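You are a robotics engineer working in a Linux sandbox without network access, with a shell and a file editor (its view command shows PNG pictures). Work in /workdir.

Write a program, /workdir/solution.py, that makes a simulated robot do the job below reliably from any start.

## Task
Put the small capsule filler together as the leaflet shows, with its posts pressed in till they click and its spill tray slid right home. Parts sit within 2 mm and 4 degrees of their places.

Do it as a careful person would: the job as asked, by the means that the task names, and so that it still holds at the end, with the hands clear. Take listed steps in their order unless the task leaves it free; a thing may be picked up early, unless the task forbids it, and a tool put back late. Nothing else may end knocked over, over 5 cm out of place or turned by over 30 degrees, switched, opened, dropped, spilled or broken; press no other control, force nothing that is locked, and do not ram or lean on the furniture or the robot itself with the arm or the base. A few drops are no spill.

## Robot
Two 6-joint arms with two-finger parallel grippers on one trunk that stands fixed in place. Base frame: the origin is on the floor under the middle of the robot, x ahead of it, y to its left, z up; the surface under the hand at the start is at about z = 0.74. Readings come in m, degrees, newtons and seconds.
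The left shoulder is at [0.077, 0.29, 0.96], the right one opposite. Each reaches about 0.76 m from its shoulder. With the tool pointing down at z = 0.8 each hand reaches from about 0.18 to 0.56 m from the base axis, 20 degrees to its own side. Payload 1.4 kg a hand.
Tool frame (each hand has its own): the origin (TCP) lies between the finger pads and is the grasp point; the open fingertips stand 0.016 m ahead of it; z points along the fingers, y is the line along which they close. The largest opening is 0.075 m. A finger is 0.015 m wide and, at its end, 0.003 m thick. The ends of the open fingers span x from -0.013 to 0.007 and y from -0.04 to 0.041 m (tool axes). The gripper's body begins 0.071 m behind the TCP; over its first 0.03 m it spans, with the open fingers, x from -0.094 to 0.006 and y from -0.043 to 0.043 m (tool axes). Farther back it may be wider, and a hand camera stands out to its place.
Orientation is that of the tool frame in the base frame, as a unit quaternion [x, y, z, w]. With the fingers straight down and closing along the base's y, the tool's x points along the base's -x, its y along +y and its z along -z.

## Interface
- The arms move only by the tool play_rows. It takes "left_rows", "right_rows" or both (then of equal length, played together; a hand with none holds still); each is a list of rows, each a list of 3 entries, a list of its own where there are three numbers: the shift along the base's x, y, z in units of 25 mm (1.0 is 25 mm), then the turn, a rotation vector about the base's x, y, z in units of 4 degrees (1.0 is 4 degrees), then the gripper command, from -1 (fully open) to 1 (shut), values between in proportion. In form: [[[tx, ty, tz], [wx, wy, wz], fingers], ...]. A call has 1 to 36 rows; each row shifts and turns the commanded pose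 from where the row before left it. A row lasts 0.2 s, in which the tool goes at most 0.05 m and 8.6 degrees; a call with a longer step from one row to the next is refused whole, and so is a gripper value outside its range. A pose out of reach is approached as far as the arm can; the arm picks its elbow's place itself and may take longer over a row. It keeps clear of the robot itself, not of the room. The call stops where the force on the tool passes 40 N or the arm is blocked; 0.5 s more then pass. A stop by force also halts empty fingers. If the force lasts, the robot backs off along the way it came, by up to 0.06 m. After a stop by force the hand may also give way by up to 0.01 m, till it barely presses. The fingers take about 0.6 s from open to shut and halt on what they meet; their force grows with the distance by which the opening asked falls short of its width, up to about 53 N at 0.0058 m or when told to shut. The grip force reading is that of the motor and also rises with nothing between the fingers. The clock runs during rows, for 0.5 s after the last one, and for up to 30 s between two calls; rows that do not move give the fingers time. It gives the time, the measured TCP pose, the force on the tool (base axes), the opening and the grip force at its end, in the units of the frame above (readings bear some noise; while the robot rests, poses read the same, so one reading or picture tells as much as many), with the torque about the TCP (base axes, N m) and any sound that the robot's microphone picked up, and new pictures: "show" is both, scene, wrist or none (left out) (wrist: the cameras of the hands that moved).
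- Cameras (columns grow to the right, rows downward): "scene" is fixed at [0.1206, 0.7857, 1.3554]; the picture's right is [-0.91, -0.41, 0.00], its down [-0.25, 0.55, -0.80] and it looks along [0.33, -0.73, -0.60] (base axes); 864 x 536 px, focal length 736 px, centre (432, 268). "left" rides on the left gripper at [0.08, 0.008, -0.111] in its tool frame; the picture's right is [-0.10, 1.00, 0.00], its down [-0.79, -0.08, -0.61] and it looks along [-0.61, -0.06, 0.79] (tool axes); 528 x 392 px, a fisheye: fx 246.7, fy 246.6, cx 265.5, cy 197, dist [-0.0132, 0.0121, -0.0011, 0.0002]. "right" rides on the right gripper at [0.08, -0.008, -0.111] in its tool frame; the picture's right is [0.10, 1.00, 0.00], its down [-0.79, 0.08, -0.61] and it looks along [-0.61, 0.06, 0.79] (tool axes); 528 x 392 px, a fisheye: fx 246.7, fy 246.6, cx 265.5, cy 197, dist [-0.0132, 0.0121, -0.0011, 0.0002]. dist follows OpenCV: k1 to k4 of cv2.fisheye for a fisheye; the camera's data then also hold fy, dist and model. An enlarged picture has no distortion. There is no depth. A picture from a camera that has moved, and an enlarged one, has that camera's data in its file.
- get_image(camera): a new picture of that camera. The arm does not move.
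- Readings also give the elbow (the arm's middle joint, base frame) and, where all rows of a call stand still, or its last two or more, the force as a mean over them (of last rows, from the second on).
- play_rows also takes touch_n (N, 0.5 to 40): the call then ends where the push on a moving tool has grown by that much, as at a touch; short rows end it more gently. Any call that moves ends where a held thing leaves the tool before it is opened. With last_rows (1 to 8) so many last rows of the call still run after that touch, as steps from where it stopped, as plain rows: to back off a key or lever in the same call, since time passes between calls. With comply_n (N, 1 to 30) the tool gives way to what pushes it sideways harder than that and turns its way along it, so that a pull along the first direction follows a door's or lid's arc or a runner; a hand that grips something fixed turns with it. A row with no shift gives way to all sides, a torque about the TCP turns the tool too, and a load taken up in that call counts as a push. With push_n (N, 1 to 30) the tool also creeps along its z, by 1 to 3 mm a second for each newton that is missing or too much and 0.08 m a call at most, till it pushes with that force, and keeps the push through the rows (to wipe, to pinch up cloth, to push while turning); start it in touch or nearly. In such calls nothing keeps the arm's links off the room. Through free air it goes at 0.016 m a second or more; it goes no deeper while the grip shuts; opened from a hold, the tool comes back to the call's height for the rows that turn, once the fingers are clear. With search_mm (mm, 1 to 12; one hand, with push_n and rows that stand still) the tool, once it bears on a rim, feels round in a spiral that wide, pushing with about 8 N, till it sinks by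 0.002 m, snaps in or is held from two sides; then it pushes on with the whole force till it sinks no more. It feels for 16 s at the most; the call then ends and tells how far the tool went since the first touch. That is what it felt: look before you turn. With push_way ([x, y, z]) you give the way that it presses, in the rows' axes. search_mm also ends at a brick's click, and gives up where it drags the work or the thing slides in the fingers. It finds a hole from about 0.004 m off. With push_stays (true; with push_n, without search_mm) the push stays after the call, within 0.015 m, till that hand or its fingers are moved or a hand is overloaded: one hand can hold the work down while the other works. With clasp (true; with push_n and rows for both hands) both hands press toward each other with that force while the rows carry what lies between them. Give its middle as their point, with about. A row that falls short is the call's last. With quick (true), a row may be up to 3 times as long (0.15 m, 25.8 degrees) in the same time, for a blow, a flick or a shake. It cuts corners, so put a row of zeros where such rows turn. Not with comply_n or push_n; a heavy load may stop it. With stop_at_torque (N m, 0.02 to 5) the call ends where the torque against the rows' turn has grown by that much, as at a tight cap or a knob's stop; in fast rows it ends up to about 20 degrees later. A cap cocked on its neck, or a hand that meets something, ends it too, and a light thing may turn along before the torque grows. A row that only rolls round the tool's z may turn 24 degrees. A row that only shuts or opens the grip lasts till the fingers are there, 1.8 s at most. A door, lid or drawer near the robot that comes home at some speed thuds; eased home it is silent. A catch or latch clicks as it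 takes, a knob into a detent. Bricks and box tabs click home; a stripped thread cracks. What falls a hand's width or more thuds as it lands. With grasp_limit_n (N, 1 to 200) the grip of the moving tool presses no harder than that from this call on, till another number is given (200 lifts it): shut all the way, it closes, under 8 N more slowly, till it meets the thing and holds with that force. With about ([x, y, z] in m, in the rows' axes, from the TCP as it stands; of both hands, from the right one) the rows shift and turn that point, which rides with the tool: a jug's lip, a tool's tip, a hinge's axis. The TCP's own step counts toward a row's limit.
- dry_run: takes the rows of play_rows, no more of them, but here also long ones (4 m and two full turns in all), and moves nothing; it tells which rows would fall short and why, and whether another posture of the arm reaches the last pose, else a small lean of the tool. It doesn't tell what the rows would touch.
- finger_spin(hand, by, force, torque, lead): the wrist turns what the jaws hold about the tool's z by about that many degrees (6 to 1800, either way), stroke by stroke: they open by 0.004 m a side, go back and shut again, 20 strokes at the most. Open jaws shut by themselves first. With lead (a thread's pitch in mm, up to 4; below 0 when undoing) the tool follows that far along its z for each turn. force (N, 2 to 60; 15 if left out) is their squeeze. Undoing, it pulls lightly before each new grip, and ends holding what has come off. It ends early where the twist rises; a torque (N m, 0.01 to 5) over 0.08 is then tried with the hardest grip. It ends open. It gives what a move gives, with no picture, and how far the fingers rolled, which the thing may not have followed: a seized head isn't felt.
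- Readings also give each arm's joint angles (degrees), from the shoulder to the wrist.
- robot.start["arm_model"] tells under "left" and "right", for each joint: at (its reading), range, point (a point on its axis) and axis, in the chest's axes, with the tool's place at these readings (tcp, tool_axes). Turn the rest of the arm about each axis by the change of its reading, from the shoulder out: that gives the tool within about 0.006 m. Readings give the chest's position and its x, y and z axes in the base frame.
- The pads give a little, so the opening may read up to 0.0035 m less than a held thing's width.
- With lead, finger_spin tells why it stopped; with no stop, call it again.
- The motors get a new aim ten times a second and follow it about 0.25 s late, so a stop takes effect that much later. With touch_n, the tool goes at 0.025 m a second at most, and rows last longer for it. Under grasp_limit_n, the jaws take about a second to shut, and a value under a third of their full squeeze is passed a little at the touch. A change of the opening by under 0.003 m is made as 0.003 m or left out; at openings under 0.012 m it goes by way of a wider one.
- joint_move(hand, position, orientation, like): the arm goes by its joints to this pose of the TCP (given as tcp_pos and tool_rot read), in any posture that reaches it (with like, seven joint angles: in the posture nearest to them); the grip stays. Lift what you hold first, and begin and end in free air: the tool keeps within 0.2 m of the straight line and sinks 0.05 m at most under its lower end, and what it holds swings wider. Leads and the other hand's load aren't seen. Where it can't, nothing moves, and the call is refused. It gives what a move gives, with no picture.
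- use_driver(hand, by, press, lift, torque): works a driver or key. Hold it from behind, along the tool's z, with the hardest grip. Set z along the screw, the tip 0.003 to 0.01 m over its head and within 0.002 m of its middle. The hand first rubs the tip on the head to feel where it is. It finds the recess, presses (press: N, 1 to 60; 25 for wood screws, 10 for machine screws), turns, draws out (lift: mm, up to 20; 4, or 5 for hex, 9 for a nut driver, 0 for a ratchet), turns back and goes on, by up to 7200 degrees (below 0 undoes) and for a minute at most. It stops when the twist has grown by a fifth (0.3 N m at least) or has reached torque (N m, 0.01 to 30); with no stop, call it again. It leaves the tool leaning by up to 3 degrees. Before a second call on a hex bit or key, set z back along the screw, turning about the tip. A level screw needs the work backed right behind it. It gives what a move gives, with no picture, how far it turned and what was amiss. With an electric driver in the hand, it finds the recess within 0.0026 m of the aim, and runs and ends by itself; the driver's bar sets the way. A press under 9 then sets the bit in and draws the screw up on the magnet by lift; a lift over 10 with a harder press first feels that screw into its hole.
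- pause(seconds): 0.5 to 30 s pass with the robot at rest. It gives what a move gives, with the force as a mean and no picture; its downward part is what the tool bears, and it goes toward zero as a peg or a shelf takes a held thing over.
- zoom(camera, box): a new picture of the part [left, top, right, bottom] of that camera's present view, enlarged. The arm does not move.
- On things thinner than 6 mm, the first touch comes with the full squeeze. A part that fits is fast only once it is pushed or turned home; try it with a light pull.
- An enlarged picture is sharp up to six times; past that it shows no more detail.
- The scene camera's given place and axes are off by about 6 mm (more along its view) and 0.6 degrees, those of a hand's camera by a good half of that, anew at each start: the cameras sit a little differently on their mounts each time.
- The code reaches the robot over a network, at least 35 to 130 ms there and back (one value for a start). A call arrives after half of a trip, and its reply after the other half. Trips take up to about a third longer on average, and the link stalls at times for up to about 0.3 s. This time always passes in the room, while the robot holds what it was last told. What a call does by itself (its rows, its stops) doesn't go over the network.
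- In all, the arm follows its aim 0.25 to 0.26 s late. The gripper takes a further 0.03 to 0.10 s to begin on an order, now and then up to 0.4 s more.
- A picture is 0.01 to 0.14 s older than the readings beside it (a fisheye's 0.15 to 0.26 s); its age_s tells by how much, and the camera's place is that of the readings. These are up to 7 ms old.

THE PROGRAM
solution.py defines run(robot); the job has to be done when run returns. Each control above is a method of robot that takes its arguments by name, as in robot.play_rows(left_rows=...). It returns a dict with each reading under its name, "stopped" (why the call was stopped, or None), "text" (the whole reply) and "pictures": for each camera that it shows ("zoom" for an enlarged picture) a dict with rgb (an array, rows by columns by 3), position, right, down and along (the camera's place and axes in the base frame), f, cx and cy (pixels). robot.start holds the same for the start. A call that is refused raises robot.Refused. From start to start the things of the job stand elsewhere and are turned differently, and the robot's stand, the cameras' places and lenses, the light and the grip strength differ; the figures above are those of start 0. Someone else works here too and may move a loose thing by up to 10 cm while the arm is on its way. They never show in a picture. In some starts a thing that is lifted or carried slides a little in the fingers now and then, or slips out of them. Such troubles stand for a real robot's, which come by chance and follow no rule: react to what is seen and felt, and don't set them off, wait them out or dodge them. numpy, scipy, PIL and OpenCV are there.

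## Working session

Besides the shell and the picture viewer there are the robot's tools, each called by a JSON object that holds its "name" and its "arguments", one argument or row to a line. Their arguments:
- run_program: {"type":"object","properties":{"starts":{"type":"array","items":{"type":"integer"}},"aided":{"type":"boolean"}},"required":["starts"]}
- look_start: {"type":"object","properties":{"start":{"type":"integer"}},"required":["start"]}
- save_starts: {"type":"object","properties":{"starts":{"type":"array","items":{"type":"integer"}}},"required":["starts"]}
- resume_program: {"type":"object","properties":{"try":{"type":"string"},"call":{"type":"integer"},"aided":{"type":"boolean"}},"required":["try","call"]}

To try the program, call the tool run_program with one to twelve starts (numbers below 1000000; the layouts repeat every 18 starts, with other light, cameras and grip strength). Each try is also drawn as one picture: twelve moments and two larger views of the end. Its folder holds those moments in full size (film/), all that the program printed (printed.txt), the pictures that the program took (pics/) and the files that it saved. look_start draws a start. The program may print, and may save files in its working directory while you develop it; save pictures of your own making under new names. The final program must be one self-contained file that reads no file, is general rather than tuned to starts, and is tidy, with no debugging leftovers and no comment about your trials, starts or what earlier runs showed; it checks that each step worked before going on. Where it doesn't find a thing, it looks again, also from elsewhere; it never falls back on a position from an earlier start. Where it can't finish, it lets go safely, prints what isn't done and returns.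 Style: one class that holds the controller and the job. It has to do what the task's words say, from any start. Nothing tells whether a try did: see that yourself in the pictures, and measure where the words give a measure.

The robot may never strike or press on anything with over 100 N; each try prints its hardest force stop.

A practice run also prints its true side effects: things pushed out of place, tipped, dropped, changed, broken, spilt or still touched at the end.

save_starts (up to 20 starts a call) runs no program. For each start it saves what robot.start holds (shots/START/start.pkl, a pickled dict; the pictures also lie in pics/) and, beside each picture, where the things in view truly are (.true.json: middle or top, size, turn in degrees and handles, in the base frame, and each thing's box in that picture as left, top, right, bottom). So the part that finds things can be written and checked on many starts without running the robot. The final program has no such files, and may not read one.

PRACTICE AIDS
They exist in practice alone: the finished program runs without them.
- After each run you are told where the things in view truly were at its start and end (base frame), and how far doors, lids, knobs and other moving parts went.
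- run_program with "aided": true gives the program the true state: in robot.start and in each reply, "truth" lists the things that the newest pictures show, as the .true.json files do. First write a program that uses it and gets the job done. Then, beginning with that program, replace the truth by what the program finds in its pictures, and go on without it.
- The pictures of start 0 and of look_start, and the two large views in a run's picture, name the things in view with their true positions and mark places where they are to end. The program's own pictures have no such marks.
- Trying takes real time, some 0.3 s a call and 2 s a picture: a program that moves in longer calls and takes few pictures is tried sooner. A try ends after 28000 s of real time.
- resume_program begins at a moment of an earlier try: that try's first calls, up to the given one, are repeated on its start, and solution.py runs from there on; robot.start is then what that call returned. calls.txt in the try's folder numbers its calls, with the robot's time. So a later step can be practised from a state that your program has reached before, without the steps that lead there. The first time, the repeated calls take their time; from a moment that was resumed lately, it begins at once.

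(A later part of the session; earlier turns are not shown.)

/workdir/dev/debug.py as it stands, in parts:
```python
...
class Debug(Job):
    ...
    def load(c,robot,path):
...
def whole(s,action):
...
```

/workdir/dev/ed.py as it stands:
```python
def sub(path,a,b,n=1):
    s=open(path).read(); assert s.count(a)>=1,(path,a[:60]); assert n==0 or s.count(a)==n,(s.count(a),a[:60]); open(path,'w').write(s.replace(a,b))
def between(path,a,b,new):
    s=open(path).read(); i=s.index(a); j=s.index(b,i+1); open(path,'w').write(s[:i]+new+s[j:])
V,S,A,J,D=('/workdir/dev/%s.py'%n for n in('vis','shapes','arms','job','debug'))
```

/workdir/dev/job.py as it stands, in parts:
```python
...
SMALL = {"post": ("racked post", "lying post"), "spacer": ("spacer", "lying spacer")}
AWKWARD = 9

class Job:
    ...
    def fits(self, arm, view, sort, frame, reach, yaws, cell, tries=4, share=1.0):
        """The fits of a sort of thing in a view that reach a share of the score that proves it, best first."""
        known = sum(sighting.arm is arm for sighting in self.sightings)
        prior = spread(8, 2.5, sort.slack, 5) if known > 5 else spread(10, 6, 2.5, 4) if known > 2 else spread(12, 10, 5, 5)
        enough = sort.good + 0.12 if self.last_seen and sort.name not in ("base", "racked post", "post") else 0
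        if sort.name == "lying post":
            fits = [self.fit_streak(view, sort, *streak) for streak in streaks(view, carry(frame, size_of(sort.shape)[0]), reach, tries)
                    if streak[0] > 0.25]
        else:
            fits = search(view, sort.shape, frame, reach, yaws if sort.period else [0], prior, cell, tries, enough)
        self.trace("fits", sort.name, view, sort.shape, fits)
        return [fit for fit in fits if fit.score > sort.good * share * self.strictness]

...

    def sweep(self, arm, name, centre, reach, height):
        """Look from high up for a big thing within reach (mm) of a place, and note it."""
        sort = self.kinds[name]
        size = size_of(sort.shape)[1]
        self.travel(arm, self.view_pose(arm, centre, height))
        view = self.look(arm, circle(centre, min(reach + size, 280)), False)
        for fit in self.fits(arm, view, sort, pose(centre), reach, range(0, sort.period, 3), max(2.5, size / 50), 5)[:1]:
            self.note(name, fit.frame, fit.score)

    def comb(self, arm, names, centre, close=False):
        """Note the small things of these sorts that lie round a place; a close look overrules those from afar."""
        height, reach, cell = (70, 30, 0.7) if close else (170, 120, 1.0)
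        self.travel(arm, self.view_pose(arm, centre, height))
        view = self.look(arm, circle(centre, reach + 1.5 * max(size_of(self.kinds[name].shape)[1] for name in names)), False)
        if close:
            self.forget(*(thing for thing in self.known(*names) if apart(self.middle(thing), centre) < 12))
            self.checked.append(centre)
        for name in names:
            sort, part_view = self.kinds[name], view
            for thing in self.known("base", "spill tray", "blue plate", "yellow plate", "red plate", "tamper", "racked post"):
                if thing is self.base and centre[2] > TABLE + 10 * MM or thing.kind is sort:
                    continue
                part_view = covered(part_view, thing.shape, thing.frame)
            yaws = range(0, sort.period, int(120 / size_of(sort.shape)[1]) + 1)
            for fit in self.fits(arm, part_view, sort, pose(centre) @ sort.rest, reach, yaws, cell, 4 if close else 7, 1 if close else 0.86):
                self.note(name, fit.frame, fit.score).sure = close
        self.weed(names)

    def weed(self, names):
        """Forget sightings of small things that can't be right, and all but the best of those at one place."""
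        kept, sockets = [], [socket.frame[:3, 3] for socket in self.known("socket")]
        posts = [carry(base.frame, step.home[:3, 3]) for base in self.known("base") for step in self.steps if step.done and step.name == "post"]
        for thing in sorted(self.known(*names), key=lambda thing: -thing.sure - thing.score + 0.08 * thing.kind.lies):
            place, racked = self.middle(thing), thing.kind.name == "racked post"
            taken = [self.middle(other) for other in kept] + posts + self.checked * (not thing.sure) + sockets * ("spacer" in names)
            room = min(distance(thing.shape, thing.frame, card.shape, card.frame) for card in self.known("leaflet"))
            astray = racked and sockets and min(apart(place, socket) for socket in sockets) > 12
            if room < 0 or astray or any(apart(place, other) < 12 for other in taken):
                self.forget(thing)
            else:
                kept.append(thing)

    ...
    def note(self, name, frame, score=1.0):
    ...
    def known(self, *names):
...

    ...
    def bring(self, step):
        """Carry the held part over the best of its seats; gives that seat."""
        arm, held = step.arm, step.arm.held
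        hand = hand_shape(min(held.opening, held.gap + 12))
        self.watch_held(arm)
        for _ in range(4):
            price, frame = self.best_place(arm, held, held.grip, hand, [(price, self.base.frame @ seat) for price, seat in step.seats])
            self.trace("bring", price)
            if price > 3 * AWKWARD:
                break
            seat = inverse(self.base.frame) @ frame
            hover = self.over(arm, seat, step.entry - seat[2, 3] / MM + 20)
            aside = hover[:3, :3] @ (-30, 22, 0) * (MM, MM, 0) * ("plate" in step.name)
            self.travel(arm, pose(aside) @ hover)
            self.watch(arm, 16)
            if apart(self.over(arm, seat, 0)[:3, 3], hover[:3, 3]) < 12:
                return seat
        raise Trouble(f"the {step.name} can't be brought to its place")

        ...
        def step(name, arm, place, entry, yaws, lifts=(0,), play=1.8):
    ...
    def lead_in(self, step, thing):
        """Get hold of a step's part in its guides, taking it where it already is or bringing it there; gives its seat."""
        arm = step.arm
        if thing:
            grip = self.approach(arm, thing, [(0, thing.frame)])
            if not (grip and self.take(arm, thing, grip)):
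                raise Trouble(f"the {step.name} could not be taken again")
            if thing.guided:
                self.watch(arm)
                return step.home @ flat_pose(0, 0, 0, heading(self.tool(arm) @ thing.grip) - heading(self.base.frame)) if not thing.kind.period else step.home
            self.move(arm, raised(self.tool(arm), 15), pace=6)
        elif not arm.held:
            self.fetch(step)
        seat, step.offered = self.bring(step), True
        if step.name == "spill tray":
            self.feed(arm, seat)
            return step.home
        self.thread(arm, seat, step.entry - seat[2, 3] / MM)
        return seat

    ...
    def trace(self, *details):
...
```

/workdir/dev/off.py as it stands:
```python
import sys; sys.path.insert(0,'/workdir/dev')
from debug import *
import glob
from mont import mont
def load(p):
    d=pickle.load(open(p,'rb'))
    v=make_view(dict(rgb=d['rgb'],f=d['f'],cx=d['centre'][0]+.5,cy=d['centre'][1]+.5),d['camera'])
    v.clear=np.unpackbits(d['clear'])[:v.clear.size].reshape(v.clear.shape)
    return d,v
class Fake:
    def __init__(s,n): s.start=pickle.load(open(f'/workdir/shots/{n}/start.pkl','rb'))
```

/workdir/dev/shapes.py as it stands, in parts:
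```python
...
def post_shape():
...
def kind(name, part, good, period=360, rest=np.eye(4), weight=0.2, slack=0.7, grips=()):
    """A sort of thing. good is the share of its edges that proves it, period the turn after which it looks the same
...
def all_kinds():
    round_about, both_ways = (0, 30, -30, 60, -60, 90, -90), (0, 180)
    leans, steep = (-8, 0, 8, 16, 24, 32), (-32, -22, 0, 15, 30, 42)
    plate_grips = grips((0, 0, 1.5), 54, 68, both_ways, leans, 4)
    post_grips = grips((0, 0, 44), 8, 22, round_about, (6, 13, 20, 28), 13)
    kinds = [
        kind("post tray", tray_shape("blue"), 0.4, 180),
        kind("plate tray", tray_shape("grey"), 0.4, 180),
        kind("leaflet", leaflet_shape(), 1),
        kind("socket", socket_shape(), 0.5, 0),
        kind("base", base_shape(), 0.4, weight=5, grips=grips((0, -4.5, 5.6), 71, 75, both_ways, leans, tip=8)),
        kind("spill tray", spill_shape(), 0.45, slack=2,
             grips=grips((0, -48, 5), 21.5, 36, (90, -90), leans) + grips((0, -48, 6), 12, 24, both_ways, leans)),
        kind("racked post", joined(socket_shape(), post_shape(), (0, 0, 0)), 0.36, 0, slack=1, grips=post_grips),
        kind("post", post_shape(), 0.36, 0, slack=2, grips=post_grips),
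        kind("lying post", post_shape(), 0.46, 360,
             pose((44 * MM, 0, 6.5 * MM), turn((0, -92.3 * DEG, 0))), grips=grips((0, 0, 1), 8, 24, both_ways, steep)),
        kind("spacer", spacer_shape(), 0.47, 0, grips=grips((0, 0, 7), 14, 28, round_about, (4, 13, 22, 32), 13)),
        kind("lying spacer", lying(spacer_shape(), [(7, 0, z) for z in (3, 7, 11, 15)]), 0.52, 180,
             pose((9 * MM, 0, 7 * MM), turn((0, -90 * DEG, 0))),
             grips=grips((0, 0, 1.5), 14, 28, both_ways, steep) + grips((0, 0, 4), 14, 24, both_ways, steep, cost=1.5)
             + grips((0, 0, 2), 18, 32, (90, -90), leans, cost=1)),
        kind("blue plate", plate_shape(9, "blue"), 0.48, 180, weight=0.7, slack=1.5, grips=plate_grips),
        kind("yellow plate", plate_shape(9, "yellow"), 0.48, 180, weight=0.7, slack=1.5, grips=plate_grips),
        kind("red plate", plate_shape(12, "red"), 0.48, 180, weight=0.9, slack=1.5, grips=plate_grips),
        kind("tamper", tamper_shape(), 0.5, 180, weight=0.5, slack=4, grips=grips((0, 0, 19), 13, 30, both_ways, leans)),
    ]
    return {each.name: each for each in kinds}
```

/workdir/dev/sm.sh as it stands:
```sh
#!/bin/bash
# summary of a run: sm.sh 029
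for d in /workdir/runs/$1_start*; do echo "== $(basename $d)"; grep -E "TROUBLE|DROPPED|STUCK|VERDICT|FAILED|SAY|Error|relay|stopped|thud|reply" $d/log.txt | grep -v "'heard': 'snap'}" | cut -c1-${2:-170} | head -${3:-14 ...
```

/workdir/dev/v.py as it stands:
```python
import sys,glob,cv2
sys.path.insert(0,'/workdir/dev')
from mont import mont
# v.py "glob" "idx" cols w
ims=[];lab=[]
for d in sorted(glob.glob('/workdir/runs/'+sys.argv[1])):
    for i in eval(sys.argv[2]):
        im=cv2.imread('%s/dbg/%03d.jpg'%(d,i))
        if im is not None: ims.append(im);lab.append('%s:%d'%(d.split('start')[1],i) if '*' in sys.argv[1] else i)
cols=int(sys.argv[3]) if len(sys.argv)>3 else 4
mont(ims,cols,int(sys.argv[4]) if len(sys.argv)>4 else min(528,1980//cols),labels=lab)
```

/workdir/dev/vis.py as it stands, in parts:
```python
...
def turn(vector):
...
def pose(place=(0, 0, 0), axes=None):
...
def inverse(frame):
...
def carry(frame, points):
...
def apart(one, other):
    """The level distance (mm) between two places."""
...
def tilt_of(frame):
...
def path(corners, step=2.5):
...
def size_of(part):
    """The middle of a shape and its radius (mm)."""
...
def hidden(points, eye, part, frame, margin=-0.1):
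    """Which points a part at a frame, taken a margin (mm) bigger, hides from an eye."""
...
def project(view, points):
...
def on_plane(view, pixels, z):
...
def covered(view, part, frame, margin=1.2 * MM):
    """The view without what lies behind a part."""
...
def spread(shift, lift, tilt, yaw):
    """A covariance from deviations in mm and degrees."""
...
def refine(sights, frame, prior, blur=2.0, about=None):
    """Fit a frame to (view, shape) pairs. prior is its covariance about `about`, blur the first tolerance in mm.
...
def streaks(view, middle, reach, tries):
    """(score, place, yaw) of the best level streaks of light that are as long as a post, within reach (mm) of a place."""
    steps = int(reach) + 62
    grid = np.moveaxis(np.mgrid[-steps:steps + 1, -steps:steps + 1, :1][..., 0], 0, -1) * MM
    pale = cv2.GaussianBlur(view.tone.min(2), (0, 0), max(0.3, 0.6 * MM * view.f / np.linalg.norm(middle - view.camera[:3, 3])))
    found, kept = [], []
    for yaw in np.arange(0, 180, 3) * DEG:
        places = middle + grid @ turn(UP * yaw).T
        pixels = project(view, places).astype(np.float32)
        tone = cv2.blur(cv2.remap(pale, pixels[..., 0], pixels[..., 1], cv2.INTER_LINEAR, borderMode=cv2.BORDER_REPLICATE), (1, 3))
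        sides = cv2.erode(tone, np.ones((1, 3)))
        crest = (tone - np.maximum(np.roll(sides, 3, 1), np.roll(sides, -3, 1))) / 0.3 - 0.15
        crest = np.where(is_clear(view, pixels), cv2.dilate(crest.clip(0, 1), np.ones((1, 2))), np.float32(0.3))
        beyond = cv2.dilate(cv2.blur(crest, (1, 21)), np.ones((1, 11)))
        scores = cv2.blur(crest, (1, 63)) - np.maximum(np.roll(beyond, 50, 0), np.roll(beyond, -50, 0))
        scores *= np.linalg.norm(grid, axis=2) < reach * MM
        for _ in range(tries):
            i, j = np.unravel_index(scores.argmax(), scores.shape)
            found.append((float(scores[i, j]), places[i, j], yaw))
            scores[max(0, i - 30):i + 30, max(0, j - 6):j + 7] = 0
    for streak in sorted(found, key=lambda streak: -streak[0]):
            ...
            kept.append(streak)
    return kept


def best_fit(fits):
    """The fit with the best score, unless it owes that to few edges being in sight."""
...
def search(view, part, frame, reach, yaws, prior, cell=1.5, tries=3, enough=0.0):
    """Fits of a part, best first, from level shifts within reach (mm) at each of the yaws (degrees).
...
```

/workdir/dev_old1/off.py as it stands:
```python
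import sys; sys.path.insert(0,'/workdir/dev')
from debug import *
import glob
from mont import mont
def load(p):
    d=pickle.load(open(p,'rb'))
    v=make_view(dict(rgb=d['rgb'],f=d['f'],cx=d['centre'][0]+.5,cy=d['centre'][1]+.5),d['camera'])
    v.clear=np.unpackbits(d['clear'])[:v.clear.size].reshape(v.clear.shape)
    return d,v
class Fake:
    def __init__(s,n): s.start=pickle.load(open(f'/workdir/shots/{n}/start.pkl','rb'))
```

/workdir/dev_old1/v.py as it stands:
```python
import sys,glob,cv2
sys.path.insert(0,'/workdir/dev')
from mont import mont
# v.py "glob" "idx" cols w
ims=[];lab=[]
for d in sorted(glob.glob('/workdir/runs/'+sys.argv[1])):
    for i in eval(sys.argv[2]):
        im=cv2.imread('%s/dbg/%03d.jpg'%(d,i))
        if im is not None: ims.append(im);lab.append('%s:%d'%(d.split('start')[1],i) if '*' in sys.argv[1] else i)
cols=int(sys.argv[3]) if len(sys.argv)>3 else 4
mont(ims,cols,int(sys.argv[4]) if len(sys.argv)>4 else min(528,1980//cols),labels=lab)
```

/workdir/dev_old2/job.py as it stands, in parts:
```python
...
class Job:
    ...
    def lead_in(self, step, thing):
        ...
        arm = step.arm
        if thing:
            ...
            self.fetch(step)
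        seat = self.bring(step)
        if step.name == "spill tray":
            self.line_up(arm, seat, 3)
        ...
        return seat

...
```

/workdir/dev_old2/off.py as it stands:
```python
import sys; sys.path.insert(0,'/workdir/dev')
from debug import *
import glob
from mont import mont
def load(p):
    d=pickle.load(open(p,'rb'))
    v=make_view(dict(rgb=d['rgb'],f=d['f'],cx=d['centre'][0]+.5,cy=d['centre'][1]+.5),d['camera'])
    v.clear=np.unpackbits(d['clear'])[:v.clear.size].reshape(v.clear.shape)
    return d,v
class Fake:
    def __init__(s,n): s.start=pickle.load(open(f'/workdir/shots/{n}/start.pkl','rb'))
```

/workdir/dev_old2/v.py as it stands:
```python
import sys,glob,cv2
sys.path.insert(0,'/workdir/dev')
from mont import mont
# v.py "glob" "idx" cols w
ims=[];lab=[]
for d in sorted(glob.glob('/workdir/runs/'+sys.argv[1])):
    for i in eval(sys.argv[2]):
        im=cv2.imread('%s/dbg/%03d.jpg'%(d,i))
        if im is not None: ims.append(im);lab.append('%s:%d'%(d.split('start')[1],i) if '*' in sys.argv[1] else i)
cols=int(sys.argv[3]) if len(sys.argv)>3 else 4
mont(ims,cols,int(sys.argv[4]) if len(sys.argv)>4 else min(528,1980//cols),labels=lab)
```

```bash
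cd /workdir/dev; python3 - <<'EOF'
from ed import *
between(J,'        if sort.name == "lying post":\n            fits','    def sweep(','''        needed = sort.good * share * self.strictness
        if sort.name == "lying post":
            found = streaks(view, carry(frame, size_of(sort.shape)[0]), reach, tries)
            fits = [self.fit_streak(view, sort, score, place, yaw) for score, place, yaw in found if score > needed]
        else:
            fits = search(view, sort.shape, frame, reach, yaws if sort.period else [0], prior, cell, tries, enough)
        self.trace("fits", sort.name, view, sort.shape, fits)
        return [fit for fit in fits if fit.score > needed]

    def fit_streak(self, view, sort, score, place, yaw):
        """A lying post mirrors what is round it. So its streak of light finds it, its edges tell which end is which,
        and what lies under it gives its height and slope."""
        pixel, fits = project(view, place), []
        along, slopes = (np.arange(1, POST_LENGTH, 2) - POST_LENGTH / 2) * MM, np.arange(-24, 25) * DEG
        radii = np.where(np.abs(np.arange(1, POST_LENGTH, 2) - PIN - COLLAR / 2) < 2, 6, 4) * MM
        for axes in (turn(UP * yaw), turn(UP * (yaw + np.pi))):
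            for _ in range(2):
                heights = (self.ground(place - np.outer(along, axes[:, 0])) + radii - np.outer(np.sin(slopes), along)).max(1)
                place = on_plane(view, pixel, heights.min())
            middle = pose(place, axes @ turn((0, slopes[heights.argmin()] - np.pi / 2, 0)))
            starts = [middle @ pose(UP * (shift - POST_LENGTH / 2) * MM) for shift in (-8, -4, 0, 4, 8)]
            fits += [refine([(view, sort.shape)], start, spread(3, 1, 1.5, 2)) for start in starts]
        return Record(**{**vars(best_fit(fits)), "score": score})

    def ground(self, places):
        """The height of the low things, or else of the table, under each of some places."""
        points = (places[:, None] * (1, 1, 0) + np.outer(TABLE + np.arange(0.5, 30) * MM, UP)).reshape(-1, 3)
        under = [hidden(points, points[0] + 99 * UP, thing.shape, thing.frame) for thing in self.things if not thing.kind.lies]
        return TABLE + np.any(under, 0).reshape(len(places), -1).sum(1) % 30 * MM

''')
sub(V,"found.append((float(scores[i, j]), places","found.append((0.75 * float(scores[i, j]), places")
sub(S,'post_shape(), 0.46, 360','post_shape(), 0.36, 360')
between(J,'        for name in names:\n            sort, part_view','    def weed(','''        for name in names:
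            sort, on_top = self.kinds[name], centre[2] > TABLE + 10 * MM
            screens = [(self.kinds[step.name].shape, self.base.frame @ step.home) for step in self.steps[1:] if step.done]
            screens += [(thing.shape, thing.frame) for thing in self.known(*BULKY, *["racked post"] * sort.lies, *["base"] * (not on_top))]
            for screen in screens:
                view = covered(view, *screen)
            yaws = range(0, sort.period, int(120 / size_of(sort.shape)[1]) + 1)
            for fit in self.fits(arm, view, sort, pose(centre) @ sort.rest, reach, yaws, cell, 4 if close else 7, 1 if close else 0.86):
                self.note(name, fit.frame, fit.score).sure = close
            self.weed(names)

''')
sub(J,'AWKWARD = 9','BULKY = ("spill tray", "blue plate", "yellow plate", "red plate", "tamper")\nAWKWARD = 9')
sub(J,'''        posts = [carry(base.frame, step.home[:3, 3]) for base in self.known("base") for step in self.steps if step.done and step.name == "post"]
''','')
sub(J," + posts + self.checked"," + self.checked")
sub(J,'''            seat = inverse(self.base.frame) @ frame
''','''            seat, step.offered = inverse(self.base.frame) @ frame, True
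''')
sub(J,'''        seat, step.offered = self.bring(step), True
''','''        seat = self.bring(step)
''')
EOF
cat > t16.py <<'EOF'
from t14 import *
ims=[];lab=[]
for st in (0,5,6,7,8):
    s=Job(Fake(st))
    for p in sorted(glob.glob(f'/workdir/runs/031_start{st}/dbg/c*.pkl')):
        d,v=load(p); c=d['at']; sort=s.kinds['lying post']
        if d['name']=='far': continue
        s.things=[]; [s.note(*x) for x in d['things']]
        t=time.time(); F=s.fits(s.left,v,sort,pose(c)@sort.rest,30,[0],1,4); t=time.time()-t
        if not F: print(st,p[-7:-4],'none'); continue
        m=carry(F[0].frame,(0,0,.0335)); T=min((x for x in d['truth'] if x['name']=='guide post'),key=lambda x:apart(x['centre'],m))
        print(st,p[-7:-4],'%.2f'%F[0].score,len(F),((m-T['centre'])/MM).round(),'tilt %.0f %d'%(tilt_of(F[0].frame),T['tilt']),end=' | ' if int(p[-5])%2 else '\n')
print(t)
EOF
python3 t16.py
```

```text
0 059 0.71 1 [-3.  3. -2.] tilt 97 95 | 0 060 0.75 1 [-1.  5.  1.] tilt 95 95
0 061 0.71 1 [-3.  4.  0.] tilt 92 92 | 0 062 0.69 1 [-2.  5.  1.] tilt 92 92
0 063 0.75 1 [-2.  5.  1.] tilt 93 92 | 0 064 0.69 1 [-0.  2.  2.] tilt 94 92
0 065 0.74 1 [-1.  5.  0.] tilt 92 92 | 0 066 0.75 1 [-1.  3.  1.] tilt 92 92
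5 061 none
5 062 0.62 1 [ 1. -0. -0.] tilt 84 85
5 063 0.65 1 [-2. -1.  1.] tilt 92 92 | 5 064 0.74 1 [-1.  1.  1.] tilt 92 92
5 065 0.71 1 [-1.  1. -1.] tilt 93 92 | 5 066 0.74 1 [-0.  1. -0.] tilt 93 92
5 067 0.69 1 [-2. -1. -2.] tilt 85 76 | 5 068 0.54 1 [-1.  1. -3.] tilt 78 76
6 059 0.43 1 [-1. -1. -0.] tilt 82 90 | 6 060 0.40 1 [-2.  2. -2.] tilt 105 90
6 061 0.72 1 [-2. -2. -1.] tilt 93 92 | 6 062 0.73 1 [-1.  0. -1.] tilt 92 92
6 063 0.73 1 [-2.  1.  1.] tilt 94 92 | 6 064 0.75 1 [-1.  1. -0.] tilt 95 92
6 065 0.70 1 [-3. -0.  1.] tilt 94 92 | 6 066 0.75 1 [-2.  1. -1.] tilt 93 92
7 059 0.68 1 [-5. -7.  2.] tilt 96 92 | 7 060 0.73 1 [-1. -0.  0.] tilt 92 92
7 061 0.70 1 [-1. -1.  2.] tilt 91 92 | 7 062 0.45 1 [-1. -0.  1.] tilt 92 92
7 063 0.75 1 [-1.  2. -0.] tilt 95 92 | 7 064 0.68 1 [-1. -2.  1.] tilt 92 92
7 065 0.75 1 [-12.   0.  -2.] tilt 90 90 | 7 066 0.59 1 [-2.  0. -0.] tilt 90 90
8 059 0.72 1 [-3.  2.  1.] tilt 111 111 | 8 060 0.74 1 [-1.  3.  1.] tilt 110 111
8 061 0.67 1 [-3.  2.  1.] tilt 92 92 | 8 062 0.74 1 [-2.  3.  1.] tilt 92 92
8 063 0.69 1 [2. 3. 1.] tilt 94 92 | 8 064 0.55 1 [-0.  4. -1.] tilt 92 92
8 065 0.71 1 [-1.  6. -0.] tilt 90 84 | 8 066 0.75 1 [-0.  4.  2.] tilt 89 84
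0.5836060047149658
```

```bash
cd /workdir; cat > dev/drops.py <<'EOF'
import sys; sys.path.insert(0,'/workdir/dev')
from debug import *
@guard
def run(robot):
    s=Debug(robot); s.keep=1; s.rng=np.random.default_rng(int(os.getcwd().split('start')[-1])); s.drops=dict(tray=.3,post=.5,spacer=.5,plate=.5,tamper=.8)
    whole(s,s.assemble)
EOF
cp dev/drops.py solution.py
```

```text
(no output)
```

{"name": "run_program", "arguments": {
  "starts": [12,13],
  "aided": true
}}

```text
start 12: the program ran to its end; ended at 3469 s after 1331 calls; force stops 0; side effects: none; picture: runs/032_start12/film.png
truly, at the start (base frame, m): filler base middle [0.337, 0.049, 0.751], turned 56.0 degrees; spill tray middle [0.308, 0.359, 0.753], turned 155.0 degrees; spacer middle [0.46, 0.351, 0.753], turned 3.0 degrees; spacer middle [0.492, 0.249, 0.753], turned -111.0 degrees; spacer middle [0.417, 0.259, 0.753], turned -146.0 degrees; spacer middle [0.236, 0.252, 0.753], turned 169.0 degrees; narrow body plate middle [0.342, -0.177, 0.748], turned -81.0 degrees; narrow middle plate middle [0.423, -0.165, 0.748], turned -81.0 degrees; narrow capping plate middle [0.261, -0.19, 0.75], turned -81.0 degrees; narrow tamper middle [0.331, -0.3, 0.761], turned -3.0 degrees; guide post middle [0.424, 0.403, 0.777], turned -81.0 degrees; guide post middle [0.433, 0.348, 0.777], turned -81.0 degrees; guide post middle [0.441, 0.293, 0.777], turned -81.0 degrees; guide post middle [0.45, 0.237, 0.777], turned -81.0 degrees; plate tray middle [0.348, -0.213, 0.744], turned -81.0 degrees; post tray middle [0.353, 0.307, 0.747], turned -81.0 degrees
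truly, at the end (base frame, m): filler base middle [0.341, 0.013, 0.751], turned -133.0 degrees; spill tray middle [0.331, 0.022, 0.765], turned -133.0 degrees; spacer middle [0.46, 0.351, 0.753], turned 3.0 degrees; spacer middle [0.492, 0.249, 0.753], turned -111.0 degrees; spacer middle [0.417, 0.258, 0.753], turned -145.0 degrees; spacer middle [0.236, 0.252, 0.753], turned 169.0 degrees; narrow body plate middle [0.342, -0.177, 0.748], turned -81.0 degrees; narrow middle plate middle [0.423, -0.165, 0.748], turned -81.0 degrees; narrow capping plate middle [0.261, -0.19, 0.75], turned -81.0 degrees; narrow tamper middle [0.331, -0.3, 0.761], turned -3.0 degrees; guide post middle [0.31, -0.043, 0.78], turned -176.0 degrees; guide post middle [0.372, 0.07, 0.78], turned 141.0 degrees; guide post middle [0.287, -0.021, 0.78], turned -123.0 degrees; guide post middle [0.261, -0.034, 0.755], turned 14.0 degrees; plate tray middle [0.348, -0.213, 0.744], turned -81.0 degrees; filler leaflet middle [0.657, -0.042, 0.873], turned -99.0 degrees
FAILED the post could not be fitted

start 13: the program ran to its end; ended at 1325 s after 716 calls; force stops 0; side effects: none; picture: runs/032_start13/film.png
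truly, at the start (base frame, m): filler base middle [0.378, 0.051, 0.751], turned 178.0 degrees; spill tray middle [0.369, 0.337, 0.753], turned -97.0 degrees; spacer middle [0.373, 0.444, 0.753], turned 137.0 degrees; spacer middle [0.544, 0.228, 0.753], turned 54.0 degrees; spacer middle [0.404, 0.254, 0.753], turned 134.0 degrees; spacer middle [0.46, 0.364, 0.753], turned -17.0 degrees; narrow body plate middle [0.43, -0.168, 0.748], turned -82.0 degrees; narrow middle plate middle [0.511, -0.156, 0.748], turned -82.0 degrees; narrow capping plate middle [0.349, -0.18, 0.75], turned -82.0 degrees; narrow tamper middle [0.448, -0.291, 0.761], turned 8.0 degrees; guide post middle [0.525, 0.403, 0.777], turned -97.0 degrees; guide post middle [0.519, 0.348, 0.777], turned -97.0 degrees; guide post middle [0.512, 0.292, 0.777], turned -97.0 degrees; guide post middle [0.506, 0.237, 0.777], turned -97.0 degrees; plate tray middle [0.435, -0.204, 0.744], turned -82.0 degrees; post tray middle [0.431, 0.33, 0.747], turned -97.0 degrees
truly, at the end (base frame, m): filler base middle [0.387, 0.045, 0.751], turned -134.0 degrees; spill tray middle [0.377, 0.054, 0.765], turned -134.0 degrees; spacer middle [0.355, -0.01, 0.768], turned 68.0 degrees; spacer middle [0.442, 0.079, 0.768], turned 99.0 degrees; spacer middle [0.332, 0.012, 0.768], turned 99.0 degrees; spacer middle [0.418, 0.101, 0.768], turned -65.0 degrees; narrow body plate middle [0.386, 0.046, 0.782], turned -134.0 degrees; narrow middle plate middle [0.386, 0.046, 0.791], turned -134.0 degrees; narrow capping plate middle [0.386, 0.046, 0.801], turned -134.0 degrees; narrow tamper middle [0.394, -0.024, 0.76], turned 37.0 degrees; guide post middle [0.441, 0.079, 0.78], turned -152.0 degrees; guide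 post middle [0.355, -0.01, 0.78], turned -151.0 degrees; guide post middle [0.418, 0.101, 0.78], turned -145.0 degrees; guide post middle [0.332, 0.012, 0.78], turned -132.0 degrees; post tray middle [0.431, 0.33, 0.747], turned -96.0 degrees; plate tray middle [0.435, -0.204, 0.744], turned -82.0 degrees
FAILED the tamper could not be fitted
```

```bash
cd /workdir; dev/sm.sh 032 200 30
```

```text
== 032_start12
[109] DROPPED spill tray from (298.2 347.8 767.2 yaw 154.9 tilt 1.0) {((0.286, 0.086, 0.749), -135.0, 0)}
[109] TROUBLE the left arm stopped: DROP (made by the test)
[175] DROPPED post from (445.2 238.1 764.5 yaw -8.1 tilt 0.5) {((0.261, -0.034, 0.755), 14.0, 111)}
[175] TROUBLE the left arm stopped: DROP (made by the test)
[201] reply {'left hand out of reach, approached as far as the arm can': "row 5 (row 5: the arm would meet the robot's body; short by 0.006 m and 1.0 degrees)"}
[201] TROUBLE the left arm stopped: row 5 (row 5: the arm would meet the robot's body; short by 0.006 m and 1.0 degrees)
[209] reply {'left hand out of reach, approached as far as the arm can': "row 20 (row 20: the arm would meet the robot's body; short by 0.024 m and 4.0 degrees)"}
[209] TROUBLE the left arm stopped: row 20 (row 20: the arm would meet the robot's body; short by 0.024 m and 4.0 degrees)
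[210] reply {'left hand out of reach, approached as far as the arm can': "row 2 (row 2: the arm would meet the robot's body; short by 0.004 m and 1.0 degrees)"}
[210] TROUBLE the left arm stopped: row 2 (row 2: the arm would meet the robot's body; short by 0.004 m and 1.0 degrees)
[251] DROPPED post from (430.0 350.3 764.6 yaw 8.8 tilt 0.9) {((0.453, 0.273, 0.749), -83.0, 92), ((0.261, -0.034, 0.755), 14.0, 111)}
[251] TROUBLE the left arm stopped: DROP (made by the test)
[282] relay inf [np.float64(12.150278277915511), inf]
[358] DROPPED post from (417.9 403.8 764.5 yaw 17.3 tilt 1.3) {((0.261, -0.034, 0.755), 14.0, 111)}
[358] TROUBLE the left arm stopped: DROP (made by the test)
[463] reply {'left hand out of reach, approached as far as the arm can': "row 24 (row 24: the arm would meet the robot's body; short by 0.009 m and 2.0 degrees)"}
[463] TROUBLE the left arm stopped: row 24 (row 24: the arm would meet the robot's body; short by 0.009 m and 2.0 degrees)
[505] reply {'left hand out of reach, approached as far as the arm can': "row 23 (row 23: the arm would meet the robot's body; short by 0.013 m and 2.0 degrees)"}
[505] TROUBLE the left arm stopped: row 23 (row 23: the arm would meet the robot's body; short by 0.013 m and 2.0 degrees)
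[517] TROUBLE the post was not found
[581] reply {'left hand out of reach, approached as far as the arm can': "row 22 (row 22: the arm would meet the robot's body; short by 0.009 m and 2.0 degrees)"}
[581] TROUBLE the left arm stopped: row 22 (row 22: the arm would meet the robot's body; short by 0.009 m and 2.0 degrees)
[645] reply {'left hand out of reach, approached as far as the arm can': "row 24 (row 24: the arm would meet the robot's body; short by 0.013 m and 2.0 degrees)"}
[645] TROUBLE the left arm stopped: row 24 (row 24: the arm would meet the robot's body; short by 0.013 m and 2.0 degrees)
[657] TROUBLE the post was not found
[725] relay inf [np.float64(11.418389974320426), np.float64(13.564606543701087)]
[771] reply {'left hand out of reach, approached as far as the arm can': "row 23 (row 23: the arm would meet the robot's body; short by 0.012 m and 2.0 degrees)"}
[771] TROUBLE the left arm stopped: row 23 (row 23: the arm would meet the robot's body; short by 0.012 m and 2.0 degrees)
[805] reply {'left hand out of reach, approached as far as the arm can': "row 23 (row 23: the arm would meet the robot's body; short by 0.011 m and 2.0 degrees)"}
[805] TROUBLE the left arm stopped: row 23 (row 23: the arm would meet the robot's body; short by 0.011 m and 2.0 degrees)
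== 032_start13
[208] DROPPED post from (518.2 354.7 741.2 yaw 5.6 tilt 0.9) set()
[208] TROUBLE the left arm stopped: DROP (made by the test)
[302] DROPPED spacer from (542.9 233.7 741.7 yaw -8.6 tilt 0.7) {((0.46, 0.364, 0.753), -17.0, 0), ((0.596, 0.209, 0.746), 56.0, 90), ((0.372, 0.444, 0.753), 137.0, 0)}
[302] TROUBLE the left arm stopped: DROP (made by the test)
[409] DROPPED blue plate from (429.3 -169.2 766.6 yaw 98.4 tilt 0.5) {((0.427, -0.161, 0.748), -83.0, 0)}
[409] TROUBLE the right arm stopped: DROP (made by the test)
[463] DROPPED yellow plate from (510.5 -158.9 760.3 yaw 97.9 tilt 0.8) {((0.448, -0.039, 0.75), -107.0, 5)}
[463] TROUBLE the right arm stopped: DROP (made by the test)
[520] DROPPED red plate from (347.8 -181.5 767.7 yaw 98.1 tilt 0.4) {((0.348, -0.181, 0.75), -82.0, 0)}
[520] TROUBLE the right arm stopped: DROP (made by the test)
[575] DROPPED tamper from (443.2 -293.4 763.3 yaw 7.7 tilt 1.9) {((0.394, -0.024, 0.76), 37.0, 66)}
[575] TROUBLE the right arm stopped: DROP (made by the test)
[601] relay 26.2 [np.float64(30.597825699855825), np.float64(27.19612073787789)]
[627] relay inf [inf, inf]
[627] TROUBLE there is no way to take the tamper
[630] TROUBLE the right camera can't be brought over a place
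[632] relay inf [inf, inf]
[632] TROUBLE there is no way to take the tamper
[640] relay inf [inf, inf]
[640] TROUBLE there is no way to take the tamper
[642] TROUBLE the right camera can't be brought over a place
[644] relay inf [inf, inf]
[644] TROUBLE there is no way to take the tamper
[646] TROUBLE the right camera can't be brought over a place
[648] relay inf [inf, inf]
[648] TROUBLE there is no way to take the tamper
[654] relay inf [inf, inf]
[654] TROUBLE there is no way to take the tamper
[673] relay inf [inf, inf]
[673] TROUBLE there is no way to take the tamper
```

```bash
cd /workdir; for r in 023_start9 029_start9 030_start10; do echo == $r; grep -n -B7 -A3 "held thing left" runs/$r/log.txt | grep -v "^--" | grep -v "trim\|TROUBLE" | sed "s/{'stopped.*}//" | cut -c1-170 | head -40; done
```

```text
== 023_start9
66-[78] grip base 0.0 180 8
67-[80] #43 base 0.58 0.58 0.58 (467.6 -67.8 739.3 yaw -52.4 tilt 0.5) 507
68-[82] #44 base 0.54 0.54 0.54 (466.9 -67.1 737.0 yaw -52.2 tilt 0.5) 494
69-[83] hook [-1.78 -0.42  7.66 -0.04 -0.3  -0.04]
70-[84] hooked [ 0.92 -0.05  6.26 -0.54  0.42 -0.12]
71-[85] down [ 0.48  1.01  1.03 -0.43  0.33 -0.02]
72-[86] gap 71.4 71
73:[88] reply 
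75-[91] #45 base 0.56 0.55 0.55 0.46 0.44 (420.5 -69.8 739.5 yaw -84.8 tilt 0.4) 581
76-[94] #46 base 0.55 0.55 0.55 0.55 0.41 (417.2 -90.2 739.4 yaw -85.6 tilt 0.4) 565
77-[94] adjusted [1. 2. 3. 3. 1. 2. 2. 1. 1. 2. 2. 2. 1. 1. 5. 1. 2. 3. 5. 4. 1.] [ 0.    0.36  0.6   1.34  0.68 -2.76] [ 8.85 -6.99  0.94]
== 029_start9
444-[411] at grip [ 0.76 -0.16  0.86 -0.09 -0.37 -0.33]
445-[412] gap 53.2 54
446-[414] #177 held yellow plate 0.64 (476.5 -335.5 764.3 yaw 89.5 tilt 0.7) 381 f461 x65..460 y5..530
447-[414] in hand [-0.87  0.04 -0.08 -0.63 -0.18 -0.09] 53.2
448-[414] bring 0.48
449:[415] reply  [0.2895, 0.3563, 0.9705] [0.3, 0.0, 0.8] [0.432, -0.2363, 0.8212] [-0.4, 0.3, -0.6]
451-[418] #178 assembly 0.61 (344.0 -61.2 739.0 yaw -136.1 tilt 0.7) 263 f502 x69..461 y-102..529
452-[419] #179 set yellow plate 0.71 (343.3 -61.7 776.3 yaw -136.5 tilt 0.7) 357 f502 x118..411 y-18..528
453-[421] #180 assembly 0.50 (344.3 -58.9 739.6 yaw -136.0 tilt 2.9) 475 f508 x7..521 y-69..527
492-[456] grip red plate 2.99 0 8
493-[458] #197 red plate 0.74 0.55 0.49 (307.6 -332.6 744.2 yaw 89.4 tilt 0.5) 431 f479 x82..445 y5..530
494-[460] #198 red plate 0.71 0.71 0.71 (307.2 -332.3 742.7 yaw 89.4 tilt 0.9) 431 f503 x85..441 y5..528
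497-[462] at grip [ 0.16  0.89  0.51 -0.03 -0.12 -0.21]
498-[463] gap 53.2 54
499:[464] reply  [0.2894, 0.3563, 0.9705] [-0.3, -0.6, 0.0] [0.3103, -0.3404, 0.8008] [-2.7, -0.3, -1.4]
501-[467] #199 red plate 0.62 0.62 0.62 0.47 0.45 (306.4 -331.9 742.9 yaw 89.4 tilt 1.3) 468 f463 x-36..564 y-164..528
502-[467] grip red plate 3.84 0 8
503-[469] #200 red plate 0.74 0.73 0.55 (308.9 -332.5 743.0 yaw 89.9 tilt 0.6) 431 f472 x78..448 y5..530
== 030_start10
251-[263] #112 racked post 0.52 0.52 0.52 (462.1 320.7 741.4 yaw 3.5 tilt 1.2) 156 f1297 x126..403 y5..528
253-[264] at grip [-0.12  0.04  0.77 -0.09  0.41 -0.02]
254-[265] gap 6.6 8
255-[267] #113 held post 0.67 (463.9 320.6 766.9 yaw 3.2 tilt 0.7) 82 f1140 x115..417 y3..528
256-[267] in hand [-0.08  0.    0.15  0.18 -0.11 -0.06] 6.6
257-[267] bring 0.06
258:[268] reply  [0.3755, 0.102, 0.8937] [0.1, 0.0, 0.1] [0.2805, -0.3626, 0.972] [0.0, -0.6, 0.1]
260-[270] #114 assembly 0.61 (346.6 24.1 741.0 yaw -131.7 tilt 0.8) 1020 f366 x-14..545 y25..459
261-[271] #115 set post 0.11 (317.6 -32.8 749.9 yaw -131.7 tilt 1.8) 109 f1813 x135..390 y7..534
262-[273] #116 assembly 0.55 (348.6 25.4 741.5 yaw -131.3 tilt 0.7) 1027 f514 x-2..524 y37..497
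```

```bash
cd /workdir; grep -h "slid?" runs/029_start*/log.txt runs/030_start*/log.txt runs/032_start*/log.txt | awk '{ if ($4-$3>0.08) print }' | cut -c1-120 | head -30; grep -c "slid?" runs/029_start*/log.txt
```

```text
runs/029_start10/log.txt:4
runs/029_start11/log.txt:5
runs/029_start16/log.txt:4
runs/029_start17/log.txt:6
runs/029_start3/log.txt:5
runs/029_start9/log.txt:2
```

```bash
cd /workdir; head -30 dev/geo3.py | cut -c1-200; ls dev/old runs | head -60 | tr '\n' ' '; grep -l dry_run dev/*.py dev/old/* dev_old*/* 2>/dev/null; grep -B3 "robot's body" runs/032_start12/log.txt | grep -v "TROUBLE\|^--" | cut -c1-150 | head -24
```

```text
import sys; sys.path.insert(0,'/workdir/dev')
from models import *
import pickle,time,inspect,glob
from mont import mont
np.set_printoptions(precision=2,suppress=True,linewidth=200)
def finger_shape(gap,i0=-0.5,i1=1.1,i2=3.3,o0=2.0,o1=6.7,o2=23,xb=-5,xb1=-31,xb2=-80,xf=7,xf2=6,tip=16):
    rows=[(tip,xf,xb,i0,o0),(-11,(2*xf+xf2)/3,xb1,i1,o1),(-50,xf2,xb2,i2,o2)]
    e=[];sol=[]
    for s in (1,-1):
        c=[[(x,s*(gap/2+y),z) for x,y in ((f,i),(f,o),(b,o),(b,i))] for z,f,b,i,o in rows]
        e+=[path([r[1] for r in c],1.5),path([r[3] for r in c[:2]],1.5),line(c[0][0],c[0][1],0.6),line(c[0][0],c[0][3],1.5)]
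        sol+=[hull(c[0]+c[1]),hull(c[1]+c[2])]
    return shape(e,sol)
if __name__=='__main__':
  D=[]
  for d in sorted(glob.glob('/workdir/runs/008_*')):
    for h in ('left','right'):
        V=[]
        for e in pickle.load(open(f'{d}/{h}.pkl','rb')):
            if e['tag']=='fingers':
                r=e['r'];T=pose(r[h+'_tcp_pos'],Rotation.from_quat(r[h+'_tool_rot']).as_matrix())
                v=make_view(e['pic']); v.camera=inverse(T)@v.camera; V.append((v,r[h+'_finger_gap']*1000))
        V=[V[0],V[2],V[3],V[4]]
        F=np.eye(4)
        f=search(V[2][0],finger_shape(V[2][1]),F,8,[0],spread(4,4,.4,.4),blur=1.5)
        D.append([V,f.frame,f.score]); print(d[-7:],h,V[0][0].camera[:3,3]*1000,[g for v,g in V],round(f.score,2),difference(f.frame,F)/[MM,MM,MM,DEG,DEG,DEG])
  par={k:float(v.default) for k,v in inspect.signature(finger_shape).parameters.items() if k!='gap'}
  keys=[k for k in par if k not in('tip','xf','xb2','i2','xf2')]
  P=np.linalg.inv(spread(3,3,.4,.4))
  for it,w in enumerate([1.5,1.5,1,1,0.6,0.6,0.4,0.4,0.3,0.3,0.2,0.2,0.2]):
dev/old: shapes.py  runs: 002_start0 003_start0 004_start0 005_start10 005_start11 005_start12 005_start13 005_start8 006_start0 007_start0 008_start0 008_start10 008_start12 008_start13 008_start2 009_start0 009_start1 009_start2 009_start3 010_start0 010_start1 010_start2 011_start1 012_start1 013_start17 013_start3 013_start6 014_start17 014_start3 014_start6 014_start9 015_start0 015_start17 015_start9 016_start0 016_start17 016_start9 017_start0 018_start0 019_start0 020_start0 021_start0 022_start0 023_start1 023_start11 023_start17 023_start2 023_start3 023_start9 024_start9 025_start9 026_start9 027_start1 027_start2 028_start1 029_start10 [198] #96 lying post    f433 x-43..572 y-185..524
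[200] #97 racked post 0.19 0.18 0.17 0.10 0.09 (209.8 -244.1 743.3 yaw -0.1 tilt 0.6) 158 f430 x-43..577 y-183..513
[200] #98 lying post 0.41 (181.7 -110.6 757.5 yaw 16.4 tilt 80.1) 138 f430 x-43..577 y-183..513
[201] reply {'left hand out of reach, approached as far as the arm can': "row 5 (row 5: the arm would meet the robot's body; short by 0.006 m and 1.0 
[204] #100 lying post    f425 x-38..570 y-171..524
[207] #101 racked post 0.18 0.17 0.17 0.14 0.13 (251.6 -67.3 744.3 yaw 0.0 tilt 0.8) 158 f438 x-46..574 y-192..524
[207] #102 lying post 0.37 0.35 (195.3 -100.7 759.7 yaw -89.8 tilt 76.6) 132 f438 x-46..574 y-192..524
[209] reply {'left hand out of reach, approached as far as the arm can': "row 20 (row 20: the arm would meet the robot's body; short by 0.024 m and 4.
[210] reply {'left hand out of reach, approached as far as the arm can': "row 2 (row 2: the arm would meet the robot's body; short by 0.004 m and 1.0 
[459] #248 lying post    f496 x14..517 y-31..528
[461] #249 racked post 0.16 0.16 0.14 0.13 0.13 (338.2 -77.9 744.6 yaw -0.0 tilt 1.1) 155 f435 x-44..571 y-188..523
[461] #250 lying post 0.37 0.35 (194.1 -100.3 758.1 yaw -89.7 tilt 78.5) 131 f435 x-44..571 y-188..523
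[463] reply {'left hand out of reach, approached as far as the arm can': "row 24 (row 24: the arm would meet the robot's body; short by 0.009 m and 2.
[501] #284 lying post 0.33 (453.5 -71.3 757.7 yaw -178.8 tilt 77.2) 132 f425 x-52..578 y-202..507
[503] #285 racked post 0.17 0.17 0.15 0.15 0.11 (250.2 -67.3 743.6 yaw -0.1 tilt 0.6) 158 f432 x-41..567 y-170..526
[503] #286 lying post 0.37 0.36 (194.1 -100.2 758.3 yaw -89.8 tilt 78.8) 131 f432 x-41..567 y-170..526
[505] reply {'left hand out of reach, approached as far as the arm can': "row 23 (row 23: the arm would meet the robot's body; short by 0.013 m and 2.
[577] #350 lying post 0.32 (455.4 -70.9 758.4 yaw -178.7 tilt 77.0) 131 f430 x-54..580 y-210..507
[579] #351 racked post 0.17 0.16 0.16 0.15 0.14 (319.8 -80.4 743.9 yaw 0.0 tilt 0.4) 110 f435 x-46..573 y-193..524
[579] #352 lying post 0.35 0.35 (193.6 -99.5 758.0 yaw -89.8 tilt 78.4) 131 f435 x-46..573 y-193..524
[581] reply {'left hand out of reach, approached as far as the arm can': "row 22 (row 22: the arm would meet the robot's body; short by 0.009 m and 2.
[641] #407 lying post 0.33 (453.3 -71.3 757.8 yaw -178.9 tilt 77.2) 132 f428 x-54..579 y-204..508
[643] #408 racked post 0.16 0.16 0.14 0.13 0.13 (251.1 -61.8 743.5 yaw -0.3 tilt 0.9) 158 f435 x-46..571 y-192..523
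[643] #409 lying post 0.37 0.35 (193.1 -176.0 743.0 yaw -90.4 tilt 79.3) 131 f435 x-46..571 y-192..523
```

```bash
cd /workdir; grep -E "lying post|relay|grip |gap|TROUBLE" runs/032_start12/log.txt | grep -v "lying post    " | cut -c1-130 | sed -n 1,75p | grep -v "racked\|body"; python3 dev/v.py "032_start12" "[98,102,250,284,286,409]" 3 500
```

```text
[76] grip base 0.0 180 8
[85] gap 71.1 71
[95] grip spill tray 0.92 180 0
[102] at grip [-1.08 -0.64 -0.58  0.13  0.37  0.14]
[103] gap 10.9 12
[109] TROUBLE the left arm stopped: DROP (made by the test)
[121] grip spill tray 0.44 0 16
[128] at grip [ 0.5  -1.41  0.37 -0.25 -0.47 -0.17]
[129] gap 10.9 12
[168] at grip [-2.86 -0.87 -1.88  0.07  0.48  0.2 ]
[169] gap 6.7 8
[175] TROUBLE the left arm stopped: DROP (made by the test)
[200] #98 lying post 0.41 (181.7 -110.6 757.5 yaw 16.4 tilt 80.1) 138 f430 x-43..577 y-183..513
[207] #102 lying post 0.37 0.35 (195.3 -100.7 759.7 yaw -89.8 tilt 76.6) 132 f438 x-46..574 y-192..524
[216] at grip [-0.1  -0.16  0.16  0.05 -0.1  -0.08]
[217] gap 6.4 8
[244] at grip [-0.19 -0.15 -0.27  0.    0.08 -0.21]
[245] gap 6.4 8
[251] TROUBLE the left arm stopped: DROP (made by the test)
[262] #124 lying post 0.68 0.32 (415.9 271.2 752.1 yaw 5.5 tilt 85.8) 136 f430 x-38..566 y-163..525
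[264] #126 lying post 0.62 (417.1 271.1 750.8 yaw 6.3 tilt 86.5) 138 f495 x13..514 y-34..527
[266] #128 lying post 0.70 (417.5 271.6 750.2 yaw 6.3 tilt 87.3) 135 f494 x13..515 y-34..527
[270] #132 lying post 0.71 (416.0 274.2 752.1 yaw 5.3 tilt 85.5) 136 f435 x-39..568 y-169..526
[274] #136 lying post 0.64 (415.9 272.0 750.0 yaw 5.4 tilt 86.7) 135 f433 x-40..571 y-180..523
[282] #144 lying post 0.70 (416.2 273.5 752.3 yaw 3.7 tilt 85.0) 138 f435 x-38..570 y-173..526
[282] relay inf [np.float64(12.150278277915511), inf]
[282] grip lying post 12.15 180 0
[284] #145 lying post 0.51 (416.7 269.0 750.1 yaw 5.7 tilt 87.1) 134 f897 x123..404 y2..529
[286] #146 lying post 0.36 (416.6 268.4 750.0 yaw 7.3 tilt 87.2) 131 f1006 x151..380 y5..530
[288] at grip [-1.11  0.73 -0.45  0.1   0.16 -0.04]
[289] gap 6.7 8
[291] #147 held lying post 0.43 (416.0 271.2 772.4 yaw 8.8 tilt 86.6) 89 f882 x126..402 y2..530
[297] #149 lying post 0.75 (360.6 252.5 750.9 yaw -118.5 tilt 88.7) 131 f496 x13..515 y-26..528
[297] grip lying post 3.84 0 42
[299] #150 lying post 0.61 (361.7 247.0 750.0 yaw -121.7 tilt 88.3) 117 f1477 x29..503 y6..528
[301] #151 lying post 0.58 (362.8 250.0 748.7 yaw -117.6 tilt 87.7) 114 f1969 x60..471 y24..511
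[303] at grip [ 0.78 -0.97  0.89 -0.39  0.28  0.01]
[304] gap 6.2 8
[306] #152 held lying post 0.70 (365.7 248.7 772.7 yaw -131.8 tilt 88.1) 23 f1935 x4..533 y26..509
[308] #153 held lying post 0.74 (369.4 67.4 775.9 yaw 76.7 tilt 1.1) 23 f1567 x49..481 y2..531
[311] #155 held lying post 0.80 (368.8 68.3 759.2 yaw 76.5 tilt 0.9) 23 f1567 x48..482 y2..531
[320] #157 held lying post 0.77 (369.2 68.1 745.9 yaw 76.7 tilt 0.9) 21 f1567 x48..483 y1..531
[325] grip post 0.01 0 13
[331] at grip [-0.93  0.23 -0.28  0.47  0.18 -0.04]
[332] gap 6.7 8
[351] at grip [-0.84 -0.48 -0.51 -0.09  0.28 -0.  ]
[352] gap 6.4 8
[358] TROUBLE the left arm stopped: DROP (made by the test)
[376] at grip [-0.09 -0.96  0.98 -0.33  0.25 -0.21]
[377] gap 6.7 8
[445] #236 lying post 0.47 0.46 0.33 (437.9 -66.7 745.9 yaw -170.9 tilt 87.4) 116 f428 x-60..587 y-214..490
[457] #246 lying post 0.32 (455.6 -71.4 758.3 yaw -178.8 tilt 76.6) 131 f430 x-49..576 y-190..509
[461] #250 lying post 0.37 0.35 (194.1 -100.3 758.1 yaw -89.7 tilt 78.5) 131 f435 x-44..571 y-188..523
[495] #280 lying post 0.46 0.44 0.33 (435.6 -66.9 745.0 yaw 11.7 tilt 83.6) 118 f425 x-57..587 y-207..490
[501] #284 lying post 0.33 (453.5 -71.3 757.7 yaw -178.8 tilt 77.2) 132 f425 x-52..578 y-202..507
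[503] #286 lying post 0.37 0.36 (194.1 -100.2 758.3 yaw -89.8 tilt 78.8) 131 f432 x-41..567 y-170..526
[511] #290 lying post 0.32 (375.9 -348.3 749.7 yaw -168.2 tilt 87.5) 129 f435 x-44..574 y-194..524
[517] TROUBLE the post was not found
```

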